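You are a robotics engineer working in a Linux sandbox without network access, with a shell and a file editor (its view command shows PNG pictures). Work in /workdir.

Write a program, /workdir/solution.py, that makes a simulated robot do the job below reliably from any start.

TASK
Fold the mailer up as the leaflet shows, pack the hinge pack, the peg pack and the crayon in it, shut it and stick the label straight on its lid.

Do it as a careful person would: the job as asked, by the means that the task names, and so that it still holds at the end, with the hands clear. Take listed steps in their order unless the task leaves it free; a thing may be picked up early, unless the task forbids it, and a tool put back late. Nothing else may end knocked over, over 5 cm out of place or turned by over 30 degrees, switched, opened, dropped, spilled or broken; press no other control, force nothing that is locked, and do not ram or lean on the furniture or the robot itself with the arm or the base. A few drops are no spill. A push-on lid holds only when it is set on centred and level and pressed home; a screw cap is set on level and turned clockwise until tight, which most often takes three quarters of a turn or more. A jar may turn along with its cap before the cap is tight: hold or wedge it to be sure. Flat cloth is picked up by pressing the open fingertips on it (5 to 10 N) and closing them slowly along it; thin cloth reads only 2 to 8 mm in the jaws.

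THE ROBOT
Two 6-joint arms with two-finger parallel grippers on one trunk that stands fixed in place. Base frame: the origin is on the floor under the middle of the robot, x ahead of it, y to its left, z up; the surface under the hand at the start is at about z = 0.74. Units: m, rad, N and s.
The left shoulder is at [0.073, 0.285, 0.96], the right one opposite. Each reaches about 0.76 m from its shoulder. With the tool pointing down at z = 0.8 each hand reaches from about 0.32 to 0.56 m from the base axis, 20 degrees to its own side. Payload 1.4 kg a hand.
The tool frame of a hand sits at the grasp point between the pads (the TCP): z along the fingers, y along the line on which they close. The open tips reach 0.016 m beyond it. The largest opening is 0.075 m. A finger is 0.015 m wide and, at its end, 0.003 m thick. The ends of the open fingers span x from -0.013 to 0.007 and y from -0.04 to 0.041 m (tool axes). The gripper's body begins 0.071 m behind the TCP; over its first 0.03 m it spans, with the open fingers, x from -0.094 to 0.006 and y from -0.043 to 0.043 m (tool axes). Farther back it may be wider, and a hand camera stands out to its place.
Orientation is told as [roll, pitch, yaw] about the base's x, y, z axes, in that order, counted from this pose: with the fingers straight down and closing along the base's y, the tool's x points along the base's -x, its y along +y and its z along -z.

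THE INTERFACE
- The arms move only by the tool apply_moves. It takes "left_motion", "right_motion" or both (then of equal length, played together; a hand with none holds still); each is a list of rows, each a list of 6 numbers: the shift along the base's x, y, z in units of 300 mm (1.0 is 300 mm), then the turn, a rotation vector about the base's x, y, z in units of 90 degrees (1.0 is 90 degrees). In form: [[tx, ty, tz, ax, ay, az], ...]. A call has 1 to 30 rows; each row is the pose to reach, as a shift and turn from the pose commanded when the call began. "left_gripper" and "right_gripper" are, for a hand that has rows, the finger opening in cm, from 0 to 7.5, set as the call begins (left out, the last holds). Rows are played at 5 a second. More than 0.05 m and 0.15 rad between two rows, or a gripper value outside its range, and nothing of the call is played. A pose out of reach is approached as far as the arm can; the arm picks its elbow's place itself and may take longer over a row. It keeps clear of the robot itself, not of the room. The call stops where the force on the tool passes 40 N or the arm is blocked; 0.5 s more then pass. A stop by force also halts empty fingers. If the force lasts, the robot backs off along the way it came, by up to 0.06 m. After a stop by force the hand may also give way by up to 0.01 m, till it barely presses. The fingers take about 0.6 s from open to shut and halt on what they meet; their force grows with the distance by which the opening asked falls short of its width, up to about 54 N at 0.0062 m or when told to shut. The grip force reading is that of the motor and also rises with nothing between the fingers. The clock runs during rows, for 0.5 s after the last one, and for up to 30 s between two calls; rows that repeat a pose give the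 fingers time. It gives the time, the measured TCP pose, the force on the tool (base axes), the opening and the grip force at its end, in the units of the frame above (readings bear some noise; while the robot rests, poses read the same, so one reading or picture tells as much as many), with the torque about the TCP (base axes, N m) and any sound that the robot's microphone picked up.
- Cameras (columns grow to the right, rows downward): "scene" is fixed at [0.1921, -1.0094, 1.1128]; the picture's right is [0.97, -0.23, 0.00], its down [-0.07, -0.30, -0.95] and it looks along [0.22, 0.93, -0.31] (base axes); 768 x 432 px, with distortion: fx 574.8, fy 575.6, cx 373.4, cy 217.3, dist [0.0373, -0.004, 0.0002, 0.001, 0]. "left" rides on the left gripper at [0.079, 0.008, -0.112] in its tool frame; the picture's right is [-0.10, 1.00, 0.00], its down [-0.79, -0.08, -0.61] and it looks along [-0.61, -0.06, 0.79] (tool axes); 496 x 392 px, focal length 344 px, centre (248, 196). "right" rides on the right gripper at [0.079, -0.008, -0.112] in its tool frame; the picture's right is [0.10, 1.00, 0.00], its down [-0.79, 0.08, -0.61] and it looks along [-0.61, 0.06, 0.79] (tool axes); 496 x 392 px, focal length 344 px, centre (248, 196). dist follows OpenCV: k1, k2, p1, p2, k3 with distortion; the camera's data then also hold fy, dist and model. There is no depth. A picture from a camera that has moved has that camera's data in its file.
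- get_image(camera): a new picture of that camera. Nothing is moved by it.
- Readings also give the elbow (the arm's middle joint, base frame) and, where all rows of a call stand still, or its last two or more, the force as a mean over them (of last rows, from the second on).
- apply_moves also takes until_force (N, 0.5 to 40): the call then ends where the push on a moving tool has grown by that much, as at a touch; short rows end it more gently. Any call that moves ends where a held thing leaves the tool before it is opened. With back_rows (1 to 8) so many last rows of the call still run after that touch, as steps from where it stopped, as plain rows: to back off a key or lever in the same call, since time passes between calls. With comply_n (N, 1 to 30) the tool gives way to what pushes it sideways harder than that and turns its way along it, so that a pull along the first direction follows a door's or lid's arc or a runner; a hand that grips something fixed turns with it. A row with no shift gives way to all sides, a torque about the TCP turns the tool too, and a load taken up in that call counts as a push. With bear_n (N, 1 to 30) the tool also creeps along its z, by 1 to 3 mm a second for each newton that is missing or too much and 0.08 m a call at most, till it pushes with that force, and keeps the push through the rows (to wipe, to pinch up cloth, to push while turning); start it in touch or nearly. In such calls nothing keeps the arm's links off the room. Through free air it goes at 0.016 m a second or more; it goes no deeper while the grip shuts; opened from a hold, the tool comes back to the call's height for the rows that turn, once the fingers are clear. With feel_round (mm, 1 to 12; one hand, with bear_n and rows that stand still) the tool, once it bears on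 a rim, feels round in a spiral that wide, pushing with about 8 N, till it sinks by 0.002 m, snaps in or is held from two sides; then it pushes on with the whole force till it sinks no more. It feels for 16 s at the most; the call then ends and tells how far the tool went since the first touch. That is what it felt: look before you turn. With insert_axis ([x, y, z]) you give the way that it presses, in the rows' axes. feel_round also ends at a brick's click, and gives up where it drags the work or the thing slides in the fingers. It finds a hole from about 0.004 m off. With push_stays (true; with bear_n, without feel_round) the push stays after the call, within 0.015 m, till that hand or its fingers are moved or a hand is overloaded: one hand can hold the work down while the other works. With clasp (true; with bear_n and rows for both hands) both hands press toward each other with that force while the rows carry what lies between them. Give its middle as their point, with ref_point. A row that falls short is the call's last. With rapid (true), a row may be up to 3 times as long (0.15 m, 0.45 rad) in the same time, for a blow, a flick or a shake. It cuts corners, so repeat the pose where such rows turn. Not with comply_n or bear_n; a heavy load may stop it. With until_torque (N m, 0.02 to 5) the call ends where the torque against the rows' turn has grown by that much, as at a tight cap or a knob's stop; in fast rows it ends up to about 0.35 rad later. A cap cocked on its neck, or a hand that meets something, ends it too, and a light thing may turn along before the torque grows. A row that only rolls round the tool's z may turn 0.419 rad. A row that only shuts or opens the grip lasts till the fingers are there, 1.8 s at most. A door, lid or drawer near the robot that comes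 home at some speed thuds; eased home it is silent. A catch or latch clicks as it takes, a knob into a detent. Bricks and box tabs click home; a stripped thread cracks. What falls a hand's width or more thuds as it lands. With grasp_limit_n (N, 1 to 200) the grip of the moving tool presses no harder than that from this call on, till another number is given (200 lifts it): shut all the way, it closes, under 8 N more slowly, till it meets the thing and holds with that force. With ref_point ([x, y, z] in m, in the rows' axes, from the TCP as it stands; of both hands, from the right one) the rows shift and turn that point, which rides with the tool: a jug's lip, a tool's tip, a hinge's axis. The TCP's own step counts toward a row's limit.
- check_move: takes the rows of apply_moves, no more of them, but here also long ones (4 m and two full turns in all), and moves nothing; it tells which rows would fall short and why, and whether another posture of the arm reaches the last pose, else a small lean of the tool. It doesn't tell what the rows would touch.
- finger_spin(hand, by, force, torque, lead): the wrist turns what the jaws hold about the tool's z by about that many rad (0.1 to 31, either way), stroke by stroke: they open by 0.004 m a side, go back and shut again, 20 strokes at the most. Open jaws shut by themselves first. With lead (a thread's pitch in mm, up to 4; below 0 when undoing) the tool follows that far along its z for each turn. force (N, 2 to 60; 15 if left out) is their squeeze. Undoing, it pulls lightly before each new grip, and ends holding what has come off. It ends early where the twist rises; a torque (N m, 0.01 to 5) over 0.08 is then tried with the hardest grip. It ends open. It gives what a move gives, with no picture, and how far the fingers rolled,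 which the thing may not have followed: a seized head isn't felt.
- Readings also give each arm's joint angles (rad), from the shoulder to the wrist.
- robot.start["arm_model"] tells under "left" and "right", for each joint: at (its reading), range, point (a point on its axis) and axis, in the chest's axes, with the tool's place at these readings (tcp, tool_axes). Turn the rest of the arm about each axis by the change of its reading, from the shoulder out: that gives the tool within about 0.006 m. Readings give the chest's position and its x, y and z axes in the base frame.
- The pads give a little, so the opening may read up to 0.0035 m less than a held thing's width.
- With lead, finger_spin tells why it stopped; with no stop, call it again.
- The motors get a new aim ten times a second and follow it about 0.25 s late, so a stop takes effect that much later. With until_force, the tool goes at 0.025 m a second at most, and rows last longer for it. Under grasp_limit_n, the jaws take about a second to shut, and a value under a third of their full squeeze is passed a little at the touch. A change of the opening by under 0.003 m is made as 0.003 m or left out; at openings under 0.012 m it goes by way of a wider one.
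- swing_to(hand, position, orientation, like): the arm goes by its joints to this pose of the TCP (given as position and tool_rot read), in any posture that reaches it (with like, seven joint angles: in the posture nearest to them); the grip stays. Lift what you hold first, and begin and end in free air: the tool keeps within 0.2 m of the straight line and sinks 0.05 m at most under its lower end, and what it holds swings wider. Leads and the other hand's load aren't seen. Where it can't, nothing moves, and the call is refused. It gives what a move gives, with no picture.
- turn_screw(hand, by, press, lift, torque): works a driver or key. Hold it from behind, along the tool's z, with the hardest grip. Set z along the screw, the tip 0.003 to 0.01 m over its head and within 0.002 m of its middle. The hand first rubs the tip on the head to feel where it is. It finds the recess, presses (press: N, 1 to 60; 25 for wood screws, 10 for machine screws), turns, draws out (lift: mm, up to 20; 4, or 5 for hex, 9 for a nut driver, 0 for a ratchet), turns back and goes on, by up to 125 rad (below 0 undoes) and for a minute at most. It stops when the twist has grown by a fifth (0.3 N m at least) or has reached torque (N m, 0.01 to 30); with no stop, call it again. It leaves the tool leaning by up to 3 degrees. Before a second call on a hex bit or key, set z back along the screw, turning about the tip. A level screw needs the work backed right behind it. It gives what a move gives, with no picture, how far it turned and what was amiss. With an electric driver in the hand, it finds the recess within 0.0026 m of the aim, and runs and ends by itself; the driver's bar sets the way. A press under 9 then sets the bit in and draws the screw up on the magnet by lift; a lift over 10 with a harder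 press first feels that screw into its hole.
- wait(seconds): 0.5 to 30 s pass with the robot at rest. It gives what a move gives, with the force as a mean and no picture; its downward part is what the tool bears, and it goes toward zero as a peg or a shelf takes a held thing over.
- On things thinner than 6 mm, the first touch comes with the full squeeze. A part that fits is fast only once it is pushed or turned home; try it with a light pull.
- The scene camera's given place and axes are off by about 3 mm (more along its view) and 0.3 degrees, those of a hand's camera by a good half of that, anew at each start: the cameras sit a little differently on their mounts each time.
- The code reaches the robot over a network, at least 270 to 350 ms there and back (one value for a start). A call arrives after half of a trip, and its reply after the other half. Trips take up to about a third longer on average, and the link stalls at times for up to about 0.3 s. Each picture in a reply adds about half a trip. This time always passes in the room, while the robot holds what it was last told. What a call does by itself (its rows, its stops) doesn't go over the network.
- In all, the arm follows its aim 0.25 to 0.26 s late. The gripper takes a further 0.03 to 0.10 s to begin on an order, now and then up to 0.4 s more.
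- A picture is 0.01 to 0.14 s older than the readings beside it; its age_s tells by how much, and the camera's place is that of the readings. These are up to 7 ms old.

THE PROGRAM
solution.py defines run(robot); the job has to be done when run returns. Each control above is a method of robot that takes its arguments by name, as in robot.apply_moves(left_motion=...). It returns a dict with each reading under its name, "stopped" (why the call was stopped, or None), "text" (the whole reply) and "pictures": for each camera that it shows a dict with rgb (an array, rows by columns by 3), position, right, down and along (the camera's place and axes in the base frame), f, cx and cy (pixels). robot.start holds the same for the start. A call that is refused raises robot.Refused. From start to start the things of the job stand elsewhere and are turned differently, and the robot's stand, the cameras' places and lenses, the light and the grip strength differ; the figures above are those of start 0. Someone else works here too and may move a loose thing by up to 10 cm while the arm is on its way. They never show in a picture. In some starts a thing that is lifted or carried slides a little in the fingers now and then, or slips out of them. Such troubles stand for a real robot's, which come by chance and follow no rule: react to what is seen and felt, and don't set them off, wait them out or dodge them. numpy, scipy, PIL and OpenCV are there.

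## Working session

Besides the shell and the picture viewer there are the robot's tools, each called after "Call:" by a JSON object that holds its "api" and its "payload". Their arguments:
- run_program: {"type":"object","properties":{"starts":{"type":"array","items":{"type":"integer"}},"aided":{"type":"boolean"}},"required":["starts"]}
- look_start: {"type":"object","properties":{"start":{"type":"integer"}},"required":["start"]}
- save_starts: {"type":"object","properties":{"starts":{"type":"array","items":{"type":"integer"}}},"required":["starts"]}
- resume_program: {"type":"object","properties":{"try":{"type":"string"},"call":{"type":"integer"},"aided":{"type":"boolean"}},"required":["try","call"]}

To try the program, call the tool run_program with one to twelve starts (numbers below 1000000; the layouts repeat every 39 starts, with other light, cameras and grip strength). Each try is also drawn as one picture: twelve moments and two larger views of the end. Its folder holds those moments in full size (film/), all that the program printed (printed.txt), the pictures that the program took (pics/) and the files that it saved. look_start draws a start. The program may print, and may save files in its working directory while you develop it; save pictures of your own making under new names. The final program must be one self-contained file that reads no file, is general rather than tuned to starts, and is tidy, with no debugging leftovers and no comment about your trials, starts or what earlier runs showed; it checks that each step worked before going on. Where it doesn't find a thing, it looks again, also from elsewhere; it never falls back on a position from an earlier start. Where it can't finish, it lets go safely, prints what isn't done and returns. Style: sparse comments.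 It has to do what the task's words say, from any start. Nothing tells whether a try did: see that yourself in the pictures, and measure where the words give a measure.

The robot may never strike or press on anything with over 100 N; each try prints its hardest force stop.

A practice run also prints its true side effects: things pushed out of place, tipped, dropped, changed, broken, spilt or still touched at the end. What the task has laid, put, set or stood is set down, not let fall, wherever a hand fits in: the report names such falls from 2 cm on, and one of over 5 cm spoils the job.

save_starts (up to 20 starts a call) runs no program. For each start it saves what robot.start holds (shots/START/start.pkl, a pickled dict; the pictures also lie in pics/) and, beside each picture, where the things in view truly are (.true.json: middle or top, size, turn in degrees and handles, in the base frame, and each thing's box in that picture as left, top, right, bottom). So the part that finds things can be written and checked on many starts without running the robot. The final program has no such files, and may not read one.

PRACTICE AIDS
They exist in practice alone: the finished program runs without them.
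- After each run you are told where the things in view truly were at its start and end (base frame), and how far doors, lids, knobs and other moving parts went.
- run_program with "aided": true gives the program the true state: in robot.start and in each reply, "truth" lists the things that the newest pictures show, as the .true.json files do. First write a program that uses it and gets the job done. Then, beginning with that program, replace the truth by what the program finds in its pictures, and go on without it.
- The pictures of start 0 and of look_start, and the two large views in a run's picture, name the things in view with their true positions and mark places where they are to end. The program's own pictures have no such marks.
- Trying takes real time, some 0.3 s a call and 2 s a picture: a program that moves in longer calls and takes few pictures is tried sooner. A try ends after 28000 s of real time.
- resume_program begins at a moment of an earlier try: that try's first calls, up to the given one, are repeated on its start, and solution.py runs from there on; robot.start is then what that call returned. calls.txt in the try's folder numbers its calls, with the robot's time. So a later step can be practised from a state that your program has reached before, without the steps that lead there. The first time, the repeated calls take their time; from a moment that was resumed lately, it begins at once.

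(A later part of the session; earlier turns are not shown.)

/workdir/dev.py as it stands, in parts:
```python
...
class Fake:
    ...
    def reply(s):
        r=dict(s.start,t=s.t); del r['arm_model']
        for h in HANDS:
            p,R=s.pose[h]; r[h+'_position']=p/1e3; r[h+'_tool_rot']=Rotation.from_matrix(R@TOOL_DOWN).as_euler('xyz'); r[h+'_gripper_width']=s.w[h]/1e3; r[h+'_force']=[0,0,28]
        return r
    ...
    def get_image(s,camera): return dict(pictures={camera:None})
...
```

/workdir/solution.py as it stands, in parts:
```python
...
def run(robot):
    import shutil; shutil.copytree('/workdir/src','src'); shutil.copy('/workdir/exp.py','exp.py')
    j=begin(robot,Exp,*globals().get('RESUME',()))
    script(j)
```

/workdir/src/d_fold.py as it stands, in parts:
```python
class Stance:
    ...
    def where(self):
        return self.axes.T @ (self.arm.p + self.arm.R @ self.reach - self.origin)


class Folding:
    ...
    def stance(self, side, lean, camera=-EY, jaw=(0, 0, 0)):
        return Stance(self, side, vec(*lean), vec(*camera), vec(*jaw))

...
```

```bash
cd /workdir && ./lg 033 1 330 | grep -vE " (over|down|pinch|ease|land|park|img) t.*B=[0-7]|^(2[89]|3[012]) " | sed -E 's/ d\([^)]*\)//g' | tail -n 62 | cut -c1-250
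```

```text
41 turn t127 R(81,-48,32) F(4,-1,1) g2  M388,-6,-95 feL=-8 beR?=19 feR=151 F=80 beL=20
42 back t130 R(95,-37,35) F(1,1,2) g2  M388,-6,-95 feL=-8 beR?=19 feR=103 F=79 beL=20
43 off t132 R(97,-37,92) F(0,-1,-1) g24  M388,-6,-95 feL=-8 beR?=19 feR=84 F=79 beL=20
44 over t134 R(137,77,58) F(0,-1,0) g40  M388,-6,-95 feL=-8 beR=19 feR?=84 F=79 beL=20
45 land t135 R(135,79,8) F(2,-2,6) g40  M388,-6,-95 feL=-8 beR=19 feR?=84 F=79 beL=20
46 fold t142 R(37,77,20) F(1,0,0) g40  M388,-6,-95 feL=-8 beR=162 feR?=84 F=79 beL=20
47 off t144 R(86,80,69) F(-1,2,-0) g40  M388,-6,-95 feL=-8 beR=88 feR=84 F=79 beL=20
48 img scene M388,-6,-95 feL=-8 beR=87 feR=84 F=79 beL=20
49  t146 L(-38,20,78) F(-0,0,-1) g0  M388,-6,-95 feL=-8 beR=87 feR=84 F=79 beL=20
50 park t148 L(-215,-17,129) F(0,3,-0) g0  M388,-6,-95 feL?=-8 beR=87 feR=84 F?=79 beL?=20
51 over t149 R(28,14,77) F(-1,1,-1) g0  M388,-6,-95 feL=-8 beR=87 feR=84 F=79 beL?=20
52 hold t152 R(32,10,-4) F(3,-0,27) g0  M388,-6,-95 feL=-8 beR=87 feR=84 F=79 beL?=20
53 over t156 L(-125,-67,90) F(-1,-0,0) g44  M388,-6,-95 feL=-8 beR=87 feR=84 F=79 beL?=20
54 down t157 L(-124,-57,31) F(1,-1,-0) g44  M388,-6,-95 feL=-8 beR=87 feR=84 F=79 beL?=20
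55 pinch t159 L(-124,-56,29) F(-0,1,0) g26  M388,-6,-95 feL=-6 beR=87 feR=84 F=79 beL?=20
56 turn t166 L(-78,-39,34) F(0,2,1) g2  M388,-6,-95 feL=133 beR=87 feR=84 F=80 beL?=20
57  t170 L(-73,-45,32) F(-1,1,2) g2  M388,-6,-95 feL=151 beR=87 feR=84 F=80 beL?=20
58 back t172 L(-93,-32,35) F(-0,1,0) g2  M388,-6,-95 feL=101 beR=87 feR=84 F=80 beL=20
59 off t174 L(-97,-39,92) F(-1,0,-1) g24  M388,-6,-95 feL=84 beR=87 feR=84 F=80 beL?=20
60 over t176 L(-136,78,60) F(1,2,-0) g40  M388,-6,-95 feL?=84 beR=87 feR=84 F=80 beL=20
61 land t177 L(-135,78,7) F(-0,-1,3) g40  M388,-6,-95 feL?=84 beR=87 feR=84 F=80 beL=20
62 fold t184 L(-38,76,20) F(1,-0,0) g40  M388,-6,-95 feL=84 beR=87 feR=84 F=80 beL=161
63 off t186 L(-87,79,68) F(0,-0,-0) g40  M388,-6,-95 feL=84 beR=87 feR=84 F=80 beL=87
64 img scene M388,-6,-95 feL=84 beR=87 feR=84 F=80 beL=87
== ears at call 64, real 259s
65  t188 R(31,8,56) F(-1,1,-1) g0  M388,-6,-95 feL=84 beR=87 feR=84 F=80 beL=87
66 over t191 R(11,-1,77) F(-1,3,-1) g0  M388,-6,-95 feL=84 beR=87 feR=84 F=80 beL=87
67 hold t194 R(18,-7,-6) F(6,-2,27) g0  M388,-6,-95 feL=84 beR=87 feR=84 F=80 beL=87
   first 2 0.0
68 over t196 L(-96,80,67) F(-2,-3,0) g32  M388,-6,-95 feL=84 beR=87 feR=84 F=80 beL=87
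69 down t197 L(-96,81,28) F(0,0,0) g32  M388,-6,-95 feL=84 beR=87 feR=84 F=80 beL=87
70 pinch t199 L(-97,80,26) F(-2,-2,1) g2  M388,-6,-95 feL=84 beR=87 feR=84 F=80 beL=91
71 raise t204 L(-98,53,28) F(0,5,-1) g2  M387,-5,-94 feL=84 beR=87 feR=84 F=80 beL=90 B=48
73 off t209 L(-97,68,69) F(-0,-0,-1) g32  M387,-5,-94 feL=84 beR=87 feR=84 F=80 beL=87 B=21
   first 2 20.625
77 raise t219 L(-100,40,27) F(0,4,1) g2  M385,-4,-93 feL=84 beR=87 feR=84 F=80 beL=89 B=68
79 off t224 L(-96,62,74) F(-1,-1,-0) g32  M385,-3,-92 feL=84 beR=87 feR=84 F=80 beL=87 B=32
   first 1 31.968750000000004
83 raise t234 L(-100,33,28) F(1,2,4) g2  M385,-3,-92 feL=84 beR=87 feR=84 F=80 beL=89 B=81
85 off t239 L(-95,60,79) F(-1,-1,-2) g32  M385,-3,-92 feL=84 beR=87 feR=84 F=80 beL=87 B=40
   first -1 38.7578125
89 raise t247 L(-100,30,24) F(0,4,2) g2  M385,-3,-92 feL=84 beR=87 feR=84 F=80 beL=89 B=89
90 press t249 L(-100,30,23) F(-1,1,8) g2  M385,-3,-92 feL=84 beR=87 feR=84 F=80 beL=89 B=90
91  t251 R(15,-12,65) F(-0,0,-1) g0  M385,-3,-92 feL=84 beR=87 feR=84 F=80 beL=89 B=90
92 img scene M385,-3,-92 feL=84 beR=87 feR=84 F=80 beL=89 B=90
93 more t253 L(-97,39,23) F(-1,-2,10) g2  M385,-3,-92 feL=84 beR=87 feR=84 F=80 beL=89 B=89
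== raised at call 93, real 389s
94 over t257 L(-102,39,22) F(-0,-2,8) g2 R(239,-11,14) F(0,-0,1) g0  M385,-2,-92t8 feL=84 beR?=87 feR?=84 oL=8 F?=80 beL=88 B=89
95 under t259 R(204,-17,5) F(4,-1,1) g0  M386,3,-93t8 feL=84 beR?=87 feR?=84 oL=8 F?=80 beL=90 B=90
96 lower t261 L(-101,41,23) F(-2,0,8) g2 R(177,-16,48) F(2,-0,-2) g0  M386,4,-93 tR=11 iR=10 feL=84 oR=28 beR?=87 feR=84 F?=80 beL=91 B=89
97 up t265 R(76,-17,97) F(1,-1,1) g0  M384,5,-95 tR=14 iR=12 feL=84 oR=90 beR?=87 feR=90 F?=80 beL=93 B?=89
98 open t267 R(82,-13,83) F(1,-1,3) g46  M381,8,-97 tR=34 iR=13 feL=84 oR=90 beR=90 feR=90 F?=80 beL=95 B?=89
99 over t269 R(85,-14,64) F(-1,1,3) g46  M381,8,-97 tR=56 iR=14 feL=84 oR=90 beR=90 feR=90 F?=80 beL=95 B?=89
100 over t271 R(94,-15,53) F(-0,-1,6) g46  M381,8,-97 tR=84 iR=14 feL=84 oR=82 beR=89 feR=87 F?=80 beL=95 B?=89
101 over t272 R(95,-15,50) F(-1,-2,8) g46  M381,8,-97 tR=78 iR=27 feL=84 oR=82 beR=89 feR=88 F?=80 beL=95 B?=89
102 close t274 R(84,-12,42) F(-1,0,4) g40  M381,7,-97 tR=66 iR=58 feL=84 oR=84 beR=89 feR=88 F?=80 beL=95 B?=89
103 close t276 R(84,-12,30) F(-0,1,2) g30  M381,7,-97 tR=80 iR=66 feL=84 oR=88 beR=89 feR=89 F?=80 beL=95 B?=89
104 close t277 R(86,-12,20) F(-2,0,1) g22  M381,7,-97 tR=80 iR=83 feL=84 oR=89 beR=89 feR=89 F?=80 beL=95 B?=89
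105 close t278 R(93,-9,20) F(-0,-2,7) g9  M382,4,-95 tR=71 iR=109 feL=84 oR=90 beR=90 feR=90 F?=80 beL=93 B?=89
106 img right M382,4,-95 tR=71 iR=109 feL=84 oR=90 beR=90 feR=90 F?=80 beL=93 B?=89
== right at call 106, real 444s
107 open t281 R(103,-5,12) F(-1,1,1) g30  M382,4,-95 tR=71 iR=99 feL=84 oR=89 beR=89 feR=89 F?=80 beL=93 B?=89
```

```bash
cd /workdir && ./lg 033 | sed -n '5,14p' | cut -c1-200; grep -il "click" runs/*/printed.txt runs/*/log.txt | head; cat > v/c.py <<'E'
import cv2,glob
fs=sorted(glob.glob('/workdir/runs/033_start25/pics/*right.png')); print(fs)
im=cv2.imread(fs[-1]); cv2.imwrite('/workdir/v/a.png',cv2.resize(im,None,fx=2,fy=2,interpolation=cv2.INTER_CUBIC))
E
python v/c.py
```

```text
31 over t84 R(49,-98,56) d(-1,-0,-1) F(-1,1,-2) g50  M388,-6,-95 beR?=19 F=14 beL=20
32 land t86 R(49,-98,4) d(-1,-0,3) F(1,-1,6) g50  M388,-6,-95 beR?=19 F=14 beL=20
33 fold t93 R(48,14,38) d(-12,-3,19) F(2,-2,8) g50  M388,-6,-95 feL=-15 beR=19 feR=-15 F=142 beL=20
34  t94 R(48,14,38) d(-12,-3,19) F(2,-4,9) g50  M388,-6,-95 feL=-16 beR=19 feR=-16 F=142 beL=20
35  t110  M388,-6,-95 feL=-19 beR=19 feR=-19 F=143 beL=20
36 off t112 R(48,-40,80) d(-2,2,-1) F(-1,1,-0) g50  M388,-6,-95 feL=-8 beR?=19 feR=-8 F=85 beL=20
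37 img scene M388,-6,-95 feL=-8 beR?=19 feR=-8 F=85 beL=20
38 over t118 R(124,-66,89) d(-1,1,-1) F(0,1,-0) g44  M388,-6,-95 feL=-8 beR?=19 feR=-8 F=85 beL=20
39 down t120 R(123,-57,30) d(-2,1,2) F(-0,-1,1) g44  M388,-6,-95 feL=-8 beR?=19 feR=-8 F=85 beL=20
40 pinch t121 R(123,-51,29) d(0,-3,-0) F(0,-1,2) g26  M388,-6,-95 feL=-8 beR?=19 F=85 beL=20
['/workdir/runs/033_start25/pics/136_right.png']
```

View /workdir/v/a.png

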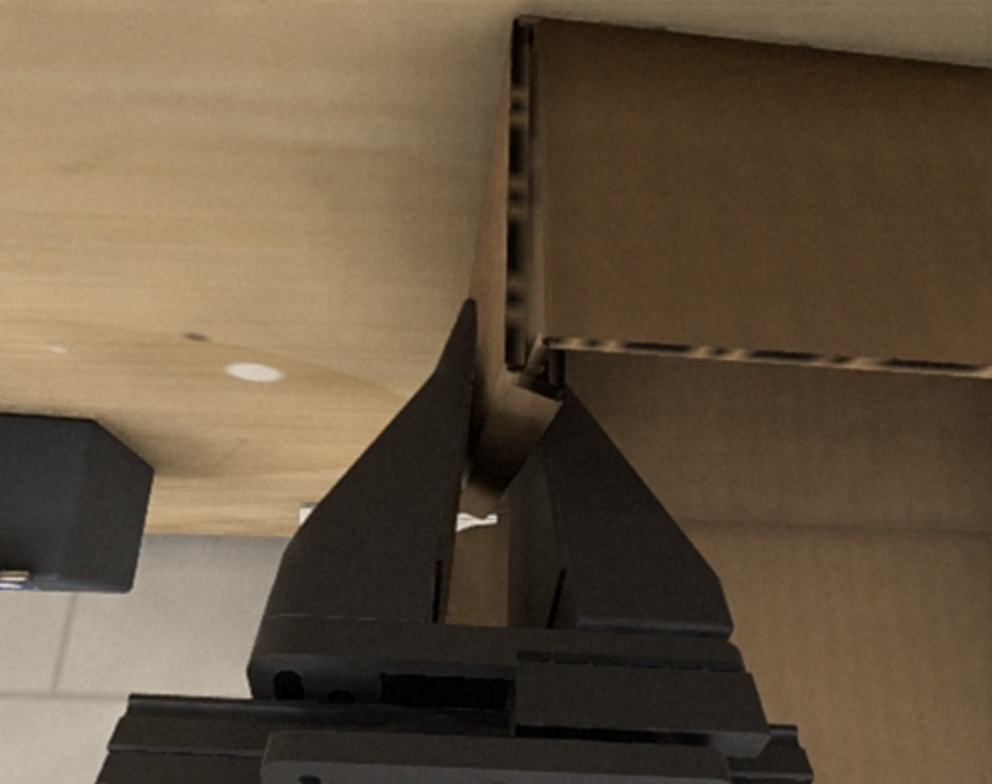

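```bash
cd /workdir && cp exp.py v/exp_full.py && cat > exp.py <<'E'
class Exp(Folding): pass
RESUME=('033_start25','right')
def script(j):
    r=j.rig.robot; r.get_image(camera='right'); j.R,j.t=r.box()
    S=j.stance(1,(0,-.55,1)); x,y,z=95,-10,20
    def note(): r.log('    grasp',j.rig.reply['right_grasp_force'],S.arm.width,S.arm.torque)
    for g,lean in ((12,0),(10.5,0),(12,-8),(12,-14)):
        j.run(S,S(x,y,z),'open',grip=17,grasp_limit_n=200,rest=1)
        j.run(S,S(x,y,40),'up',rest=1)
        T=j.stance(1,(np.tan(np.radians(lean)),-.55,1)); x1=x-lean*.4
        j.run(S,T(x1,y,40),'light',grip=g,rest=3); note()
        for f in (6,14,22):
            j.run(S,T(x1,y,14,-f*EZ),'push',step=9,rest=1); note()
            if S.where()[2]<12: break
        j.run(S,S(x,y,S.where()[2]),'relax',step=15)
    j.run(S,S.arm.aim,'open',grip=30,grasp_limit_n=200,rest=3)
    r.get_image(camera='right')
E
```

```text
(no output)
```

Call:
{"api": "resume_program", "payload": {"try": "033_start25", "call": 106, "aided": true}}

```text
start 25: the program ran to its end; ended at 324 s after 28 calls; force stops 0; side effects: sp box left back ear is still touched; picture: runs/034_start25/film.png
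truly, at the start (base frame, m): mailer middle [0.401, -0.025, 0.741], turned -102.0 degrees; hinge pack middle [0.4, 0.317, 0.75], turned -66.0 degrees; mailer inside top [0.405, -0.026, 0.743], turned -102.0 degrees; peg pack middle [0.509, 0.283, 0.749], turned 38.0 degrees; crayon middle [0.332, -0.349, 0.749], turned -53.0 degrees; label middle [0.552, -0.335, 0.815], turned -100.0 degrees; mailer right wall top middle [0.368, -0.182, 0.741], turned to 0.0 degrees (shut 90.0, open 0.0); mailer right inner wall middle [0.361, -0.213, 0.741], turned to 0.0 degrees (shut 90.0, open 0.0); mailer left front ear middle [0.346, 0.108, 0.741], turned to -0.0 degrees (shut 90.0, open 0.0); mailer right outer wall middle [0.375, -0.15, 0.741], turned to -0.0 degrees (shut 90.0, open 0.0); mailer right back ear middle [0.456, -0.158, 0.741], turned to 0.0 degrees (shut 90.0, open 0.0); mailer right front ear middle [0.297, -0.124, 0.741], turned to -0.0 degrees (shut 90.0, open 0.0); mailer left outer wall middle [0.428, 0.099, 0.741], turned to -0.0 degrees (shut 90.0, open 0.0); mailer left wall top middle [0.435, 0.131, 0.741], turned to 0.0 degrees (shut 90.0, open 0.0); mailer front wall middle [0.32, -0.008, 0.741], turned to 0.0 degrees (shut 90.0, open 0.0); mailer left inner wall middle [0.441, 0.162, 0.741], turned to 0.0 degrees (shut 90.0, open 0.0)
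truly, at the end (base frame, m): mailer middle [0.385, 0.006, 0.742], turned -95.0 degrees; hinge pack middle [0.4, 0.317, 0.75], turned -66.0 degrees; mailer inside top [0.389, 0.006, 0.743], turned -95.0 degrees; peg pack middle [0.509, 0.283, 0.749], turned 38.0 degrees; crayon middle [0.332, -0.349, 0.749], turned -53.0 degrees; label middle [0.552, -0.335, 0.815], turned -100.0 degrees; mailer right front ear middle [0.343, -0.086, 0.772], turned to 89.5 degrees (shut 90.0, open 0.0); mailer left back ear middle [0.423, 0.097, 0.77], turned to 93.2 degrees (shut 90.0, open 0.0); mailer right inner wall middle [0.377, -0.085, 0.773], turned to 105.1 degrees (shut 90.0, open 0.0); mailer right outer wall middle [0.376, -0.092, 0.771], turned to 89.7 degrees (shut 90.0, open 0.0); mailer right wall top middle [0.376, -0.089, 0.801], turned to 74.0 degrees (shut 90.0, open 0.0); mailer left front ear middle [0.359, 0.106, 0.772], turned to 83.6 degrees (shut 90.0, open 0.0); mailer left outer wall middle [0.395, 0.133, 0.742], turned to 0.5 degrees (shut 90.0, open 0.0); mailer left lid wing middle [0.45, 0.109, 0.853], turned to 0.1 degrees (shut 90.0, open 0.0); mailer left wall top middle [0.398, 0.166, 0.742], turned to 0.1 degrees (shut 90.0, open 0.0); mailer back wall middle [0.439, 0.002, 0.771], turned to 89.3 degrees (shut 90.0, open 0.0)
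truly, parts that move: mailer right wall top turns from 90 (shut) to 0 (open) degrees: 0 at the start, -1.6 to 83.8 on the way, 74 at the end; mailer right inner wall turns from 90 (shut) to 0 (open) degrees: 0 at the start, -1.6 to 109.9 on the way, 105.1 at the end; mailer left front ear turns from 90 (shut) to 0 (open) degrees: -0 at the start, -19.4 to 151 on the way, 83.6 at the end; mailer right outer wall turns from 90 (shut) to 0 (open) degrees: -0 at the start, -1 to 90.4 on the way, 89.7 at the end; mailer right back ear turns from 90 (shut) to 0 (open) degrees: 0 at the start, 0 to 162.2 on the way, 89.5 at the end; mailer right front ear turns from 90 (shut) to 0 (open) degrees: -0 at the start, -19.4 to 151.2 on the way, 89.5 at the end; mailer left outer wall turns from 90 (shut) to 0 (open) degrees: -0 at the start, -0 to 8 on the way, 0.5 at the end; mailer left wall top turns from 90 (shut) to 0 (open) degrees: 0 at the start, 0 to 0.1 on the way, 0.1 at the end
```

```bash
cd /workdir && ./lg 034 1 400 | sed -E 's/ feL=84//; s/ beR=[0-9]+ feR=[0-9]+//; s/ beL.?=[0-9]+//' | cut -c1-260
```

```text
/workdir/runs/034_start25
107 img right M382,4,-95 tR=71 iR=109 oR=90 F?=80 B?=89
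108 open t281 R(95,-9,21) d(-0,1,1) F(1,-1,-0) g17  M380,6,-97 tR=69 iR=100 oR=89 F?=80 B?=89
109 up t282 R(96,-11,36) d(1,-1,-4) F(-1,0,-1) g17  M379,6,-97 tR=66 iR=98 oR=89 F?=80 B?=89
110 light t284 R(97,-11,35) d(2,-1,-5) F(1,0,-0) g11  M379,6,-97 tR=69 iR=106 oR=90 F?=80 B?=89
    grasp 6.0 11.2 [ 120.  -30. -120.]
111 push t286 R(98,-9,17) d(-10,17,19) F(1,-0,5) g11  M379,6,-97 tR=69 iR=110 oR=90 F?=80 B?=89
    grasp 3.8 10.9 [ 10.   0. -50.]
112 push t288 R(100,-20,-1) d(-26,28,18) F(-1,0,6) g10  M379,6,-97 tR=72 iR=108 oR=90 F?=80 B?=89
    grasp 1.2 10.4 [ 30. -10. -20.]
113 relax t290 R(99,-17,0) d(4,-7,1) F(1,-1,0) g10  M380,6,-97 tR=72 iR=108 oR=90 F?=80 B?=89
114 open t291 R(96,-13,17) d(1,-3,-3) F(2,-1,-0) g17  M380,6,-97 tR=72 iR=107 oR=90 F?=80 B?=89
115 up t292 R(96,-13,37) d(1,-3,-3) F(0,0,0) g17  M380,6,-97 tR=72 iR=107 oR=90 F?=80 B?=89
116 light t294 R(98,-13,36) d(3,-3,-4) F(1,-0,-1) g10  M380,6,-97 tR=72 iR=107 oR=90 F?=80 B?=89
    grasp 0.8 10.4 [ 30.  20. -30.]
117 push t296 R(99,-16,6) d(-9,10,7) F(-2,1,1) g10  M380,6,-97 tR=75 iR=105 oR=90 F?=80 B?=89
    grasp 0.5 10.4 [  0. -20. -10.]
118 relax t298 R(98,-15,6) d(3,-5,-0) F(1,-1,0) g10  M380,6,-97 tR=75 iR=105 oR=90 F?=80 B?=89
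119 open t299 R(95,-11,17) d(-0,-1,-3) F(-1,1,-2) g16  M380,6,-97 tR=75 iR=104 oR=90 F?=80 B?=89
120 up t300 R(95,-11,38) d(0,-1,-2) F(1,1,0) g16  M380,6,-97 tR=75 iR=104 oR=90 F?=80 B?=89
121 light t302 R(99,-10,41) d(1,-0,1) F(1,0,-1) g12  M380,6,-97 tR=74 iR=105 oR=90 F?=80 B?=89
    grasp 1.7 12.0 [60. 10. 10.]
122 push t304 R(101,-8,27) d(-6,16,27) F(3,-3,11) g13  M380,6,-97 tR=78 iR=103 oR=90 F?=80 B?=89
    grasp 9.2 13.0 [ 250. -100. -100.]
123 push t306 R(102,-7,13) d(-19,35,30) F(1,-0,11) g13  M380,6,-97 tR=78 iR=102 oR=90 F?=80 B?=89
    grasp 8.2 13.0 [ 310. -130. -120.]
124 push t308 R(103,-11,0) d(-32,51,32) F(0,3,10) g13  M380,6,-97 tR=78 iR=102 oR=90 F?=80 B?=89
    grasp 6.9 12.7 [ 370. -170.  -80.]
125 relax t309 R(99,-2,2) d(4,8,2) F(0,-1,-0) g12 stopped in row 4 (right hand): the held thing left the tool; the commanded pose is now the stopped in row 4 (right hand): the held thing left the tool; the commanded pose is now the measured one M386,6,-96t2 tR
126 open t311 R(96,-14,16) d(1,-4,-4) F(-1,1,-0) g17  M386,6,-96t2 tR=77 iR=102 oR=90 F?=80 B?=89
127 up t312 R(98,-17,35) d(3,-7,-5) F(1,1,-0) g17  M386,6,-96t2 tR=77 iR=102 oR=90 F?=80 B?=89
128 light t314 R(100,-14,39) d(-0,-4,-1) F(1,1,-0) g13  M386,5,-96t2 tR=77 iR=103 oR=90 F?=80 B?=89
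    grasp 6.1 12.7 [160. -10. -60.]
129 push t316 R(101,-11,30) d(-6,11,29) F(2,-4,14) g14  the right forearm leant on something, up to 4 N:  M385,7,-95 tR=77 iR=103 oR=90 F?=80 B?=89
    grasp 10.4 13.5 [250. -80. -10.]
130 push t318 R(102,-10,29) d(-15,28,45) F(1,-3,25) g14  M385,7,-95 tR=78 iR=103 oR=90 F?=80 B?=89
    grasp 12.3 13.799999999999999 [ 210. -170.   10.]
131 push t319 R(105,-12,24) d(-22,43,56) F(2,-5,30) g14  M385,7,-95 tR=78 iR=103 oR=90 F?=80 B?=89
    grasp 12.8 14.0 [ 210. -250.   60.]
132 relax t322 R(98,-15,23) d(3,-5,-1) F(1,-0,-1) g12 stopped in row 6 (right hand): the held thing left the tool; the commanded pose is now the stopped in row 6 (right hand): the held thing left the tool; the commanded pose is now the measured one M385,6,-95 
133 open t324 R(98,-16,23) d(-0,-0,0) F(-0,-1,-1) g30  M385,6,-95 tR=74 iR=105 oR=90 F?=80 B?=89
134 img right M385,6,-95 tR=74 iR=105 oR=90 F?=80 B?=89
```

```bash
cd /workdir && ls && cat solution.py && cat load.py && wc -l src/*.py dev.py exp.py
```

```text
__pycache__
crop.py
dev.py
devlib.py
dr
dry.py
exp.py
fitk.py
kin.py
lag.py
lg
load.py
mont.py
pics
rect.py
res.txt
runs
search.py
shots
show.py
solution.py
src
start0
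v
import sys; sys.path.insert(0,'/workdir')
from load import load; load(globals())
exec(open('/workdir/exp.py').read())
def run(robot):
    import shutil; shutil.copytree('/workdir/src','src'); shutil.copy('/workdir/exp.py','exp.py')
    j=begin(robot,Exp,*globals().get('RESUME',()))
    script(j)
import glob as _g
def load(ns, parts='abcdefgh'):
    for f in sorted(_g.glob('/workdir/src/*.py')):
        if f.split('/')[-1][0] in parts: exec(compile(open(f).read(), f, 'exec'), ns)
    exec(compile(open('/workdir/dev.py').read(), 'dev.py', 'exec'), ns)
  169 src/a_base.py
   52 src/b_model.py
  234 src/d_fold.py
  162 dev.py
   17 exp.py
  634 total
```

```bash
cd /workdir && cat src/a_base.py src/b_model.py
```

```text
"""Folds a roll-end mailer, packs it, shuts it and labels it. Lengths are in mm, angles in degrees."""
import cv2
import numpy as np
from scipy import ndimage
from scipy.spatial.transform import Rotation

HANDS = ('left', 'right')
HAND = {-1: 'left', 1: 'right'}
EX, EY, EZ = np.eye(3)
TOOL_DOWN = np.diag([-1., 1., -1.])
JOINTS = [0, 1, 3, 4, 5, 6]
JOINT_STIFFNESS = np.array([68., 72., 80., 14., 15., 9.]) * 1e3
MAX_BEND = .215
TIP = np.array([2., 0., 16.])


class Trouble(Exception):
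    """A step could not be done."""


def vec(*a):
    return np.array(a, float)


def unit(v):
    v = np.asarray(v, float)
    return v / np.linalg.norm(v)


def sin(a):
    return np.sin(np.radians(a))


def cos(a):
    return np.cos(np.radians(a))


def wrap(a, period=360):
    return (a + period / 2) % period - period / 2


def expm(v):
    return cv2.Rodrigues(np.asarray(v, float))[0]


def logm(R):
    return Rotation.from_matrix(R).as_rotvec()


def turn(axis, degrees):
    return expm(unit(axis) * np.radians(degrees))


def tool_axes(lean, camera):
    """Tool axes for a hand that rises from its tips along `lean`, with its camera toward `camera`."""
    z = -unit(lean)
    x = unit(camera - np.dot(camera, z) * z)
    return np.column_stack([x, np.cross(z, x), z])


class Arm:
    """Kinematics, compliance and latest readings of one arm."""

    def __init__(self, model, chest):
        self.zero = np.array(model['at'])[JOINTS]
        self.limits = np.array(model['range'])[JOINTS]
        self.points = np.array(model['point'])[JOINTS] * 1e3 + chest
        self.axes = np.array([unit(model['axis'][j]) for j in JOINTS])
        self.tcp = np.array(model['tcp']) * 1e3 + chest
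        self.tool = Rotation.from_matrix(np.array(model['tool_axes']).T).as_matrix()
        self.q = self.zero.copy()

    def forward(self, q):
        R, t, points, axes = np.eye(3), np.zeros(3), [], []
        for point, axis, angle in zip(self.points, self.axes, q - self.zero):
            points.append(R @ point + t)
            axes.append(R @ axis)
            Q = expm(axis * angle)
            t = t + R @ (point - Q @ point)
            R = R @ Q
        p = R @ self.tcp + t
        return p, R @ self.tool, np.vstack([np.cross(axes, p - np.array(points)).T, np.array(axes).T])

    def inverse(self, p, R):
        """Joint angles for a pose, and how far (rad) they stay inside their limits; below 0 if out of reach."""
        q = vec(np.arctan2(p[1] - self.points[0, 1], p[0] - self.points[0, 0]), .4, 1.5, 1., 1.57, 0.)
        scale = vec(1, 1, 1, 200, 200, 200)
        for _ in range(40):
            p1, R1, J = self.forward(q)
            error = np.r_[p - p1, logm(R @ R1.T)] * scale
            if error @ error < .01:
                return q, min((q - self.limits[:, 0]).min(), (self.limits[:, 1] - q).min())
            J = J * scale[:, None]
            step = J.T @ np.linalg.solve(J @ J.T + 10 * np.eye(6), error)
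            q = q + step * min(1, .4 / abs(step).max())
        return q, -1.

    def slack(self, *poses):
        """Least room (degrees) left to the joints at these poses, with a little reach to spare."""
        spare = [(p + 12 * unit(p - self.points[1]), R) for p, R in poses]
        return np.degrees(min(self.inverse(p, R)[1] for p, R in spare))

    def loaded(self, p, R, force, point):
        """The command under which the soft arm rests at (p, R) while it pushes with `force` at `point`."""
        q, _ = self.inverse(p, R)
        p0, R0, J = self.forward(q)
        bend = J.T @ np.r_[force, np.cross(point - p, force)] / JOINT_STIFFNESS
        p1, R1, _ = self.forward(q + bend * min(1, MAX_BEND / max(abs(bend).max(), 1e-9)))
        return p + p1 - p0, R1 @ R0.T @ R

    @property
    def tip(self):
        return self.p + self.R @ TIP


class Rig:
    """Absolute moves on top of the robot's relative rows."""

    def __init__(self, robot):
        self.robot = robot
        chest = np.array(robot.start['chest position']) * 1e3
        self.arm = {h: Arm(robot.start['arm_model'][h], chest) for h in HANDS}
        self.read(robot.start)
        for arm in self.arm.values():
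            arm.aim = (arm.p, arm.R)

    def read(self, reply):
        self.reply = reply
        for h, arm in self.arm.items():
            arm.p = np.array(reply[h + '_position']) * 1e3
            arm.R = Rotation.from_euler('xyz', reply[h + '_tool_rot']).as_matrix() @ TOOL_DOWN
            arm.q = np.array(reply[h + '_joint angles'])[JOINTS]
            arm.force = np.array(reply[h + '_force'])
            arm.torque = np.array(reply[h + '_wrist_torque']) * 1e3
            arm.width = reply[h + '_gripper_width'] * 1e3

    def move(self, paths, step=40., spin=8., rest=0, grip=None, **options):
        """Plays one list of poses per hand, in step with each other. Returns False if the move fell short."""
        paths = {h: p if isinstance(p, list) else [p] for h, p in paths.items()}
        for h, opening in (grip or {}).items():
            paths.setdefault(h, [self.arm[h].aim])
            options[h + '_gripper'] = float(opening) / 10
        rows = {h: [self.arm[h].aim] for h in paths}
        for i in range(max(map(len, paths.values()))):
            legs = {}
            for h, path in paths.items():
                (p0, R0), (p1, R1) = rows[h][-1], path[min(i, len(path) - 1)]
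                legs[h] = (p0, R0, p1 - p0, logm(R1 @ R0.T))
            n = int(max(max(np.linalg.norm(d) / step, np.degrees(np.linalg.norm(w)) / spin)
                        for _, _, d, w in legs.values()) - 1e-3) + 1
            for h, (p0, R0, d, w) in legs.items():
                rows[h] += [(p0 + d * k / n, expm(w * k / n) @ R0) for k in range(1, n + 1)]
        rows = {h: r[1:] + r[-1:] * rest for h, r in rows.items()}
        for first in range(0, len(next(iter(rows.values()))), 30):
            for h in rows:
                p0, R0 = self.arm[h].aim
                part = rows[h][first:first + 30]
                options[h + '_motion'] = [np.r_[(p - p0) / 300, logm(R @ R0.T) / (np.pi / 2)].tolist()
                                          for p, R in part]
                self.arm[h].aim = part[-1]
            self.read(self.robot.apply_moves(**options))
            if self.reply['stopped'] or any('out of reach' in key for key in self.reply):
                for h in rows:
                    self.arm[h].aim = (self.arm[h].p, self.arm[h].R)
                return False
        return True

    def wait(self, seconds):
        self.read(self.robot.wait(seconds=seconds))


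# The blank lies in the box frame: origin on the table under the middle of the base, x to the right, y toward the lid.
CARD = 3.
BASE_X, BASE_Y = 98.3, 54.1
WALL = 57.4
EAR_X, EAR = 94.9, 49.1
TOP_X, INNER_X, EDGE_X = 156.4, 163.1, 219.5
LID_X, LID_Y, TUCK_Y, END_Y = 87., 112.1, 216.8, 268.


def make_panels():
    """name -> (parent, point on the crease, axis about which it folds up, outline)"""
    def box(x0, x1, y0, y1):
        return [(x0, y0), (x1, y0), (x1, y1), (x0, y1)]

    def both(half):
        return half + [(-x, y) for x, y in half[::-1]]

    panels = {
        'base': (None, (0, 0), EX, box(-BASE_X, BASE_X, -BASE_Y, BASE_Y)),
        'front': ('base', (0, -BASE_Y), -EX, box(-EAR_X, EAR_X, -BASE_Y - WALL, -BASE_Y)),
        'back': ('base', (0, BASE_Y), EX, box(-EAR_X, EAR_X, BASE_Y, LID_Y)),
        'lid': ('back', (0, LID_Y), EX, box(-LID_X, LID_X, LID_Y, TUCK_Y)),
        'tuck': ('lid', (0, TUCK_Y), EX, both([(82, TUCK_Y), (82, 248), (76, 262), (62, END_Y)])),
    }
    for s in (-1, 1):
        def side(parent, x, outline):
            return parent, (s * x, 0), -s * EY, [(s * u, v) for u, v in outline]
        ear = [(EAR_X, 57), (144, 60), (144, 94), (120, 108), (EAR_X, 110)]
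        panels['outer', s] = side('base', BASE_X, box(BASE_X, TOP_X, -55.5, 55.5))
        panels['top', s] = side(('outer', s), TOP_X, box(TOP_X, INNER_X, -52, 52))
        panels['inner', s] = side(('top', s), INNER_X, [(INNER_X, -52), (EDGE_X, -49), (EDGE_X, 49), (INNER_X, 52)])
        panels['front ear', s] = side('front', EAR_X, [(x, -y) for x, y in ear])
        panels['back ear', s] = side('back', EAR_X, ear)
        panels['wing', s] = side('lid', LID_X, [(LID_X, 114), (110, 122), (125, 140), (135.5, 160), (135.5, 192),
                                                (LID_X, 208)])
    return panels


PANELS = make_panels()


def fold(angles):
    """name -> (R, t): what carries each panel from the flat blank to its folded place."""
    placed = {None: (np.eye(3), np.zeros(3))}
    for name, (parent, (x, y), axis, _) in PANELS.items():
        R, t = placed[parent]
        Q, pivot = turn(axis, angles.get(name, 0.)), vec(x, y, CARD / 2)
        placed[name] = (R @ Q, t + R @ (pivot - Q @ pivot))
    del placed[None]
    return placed
```

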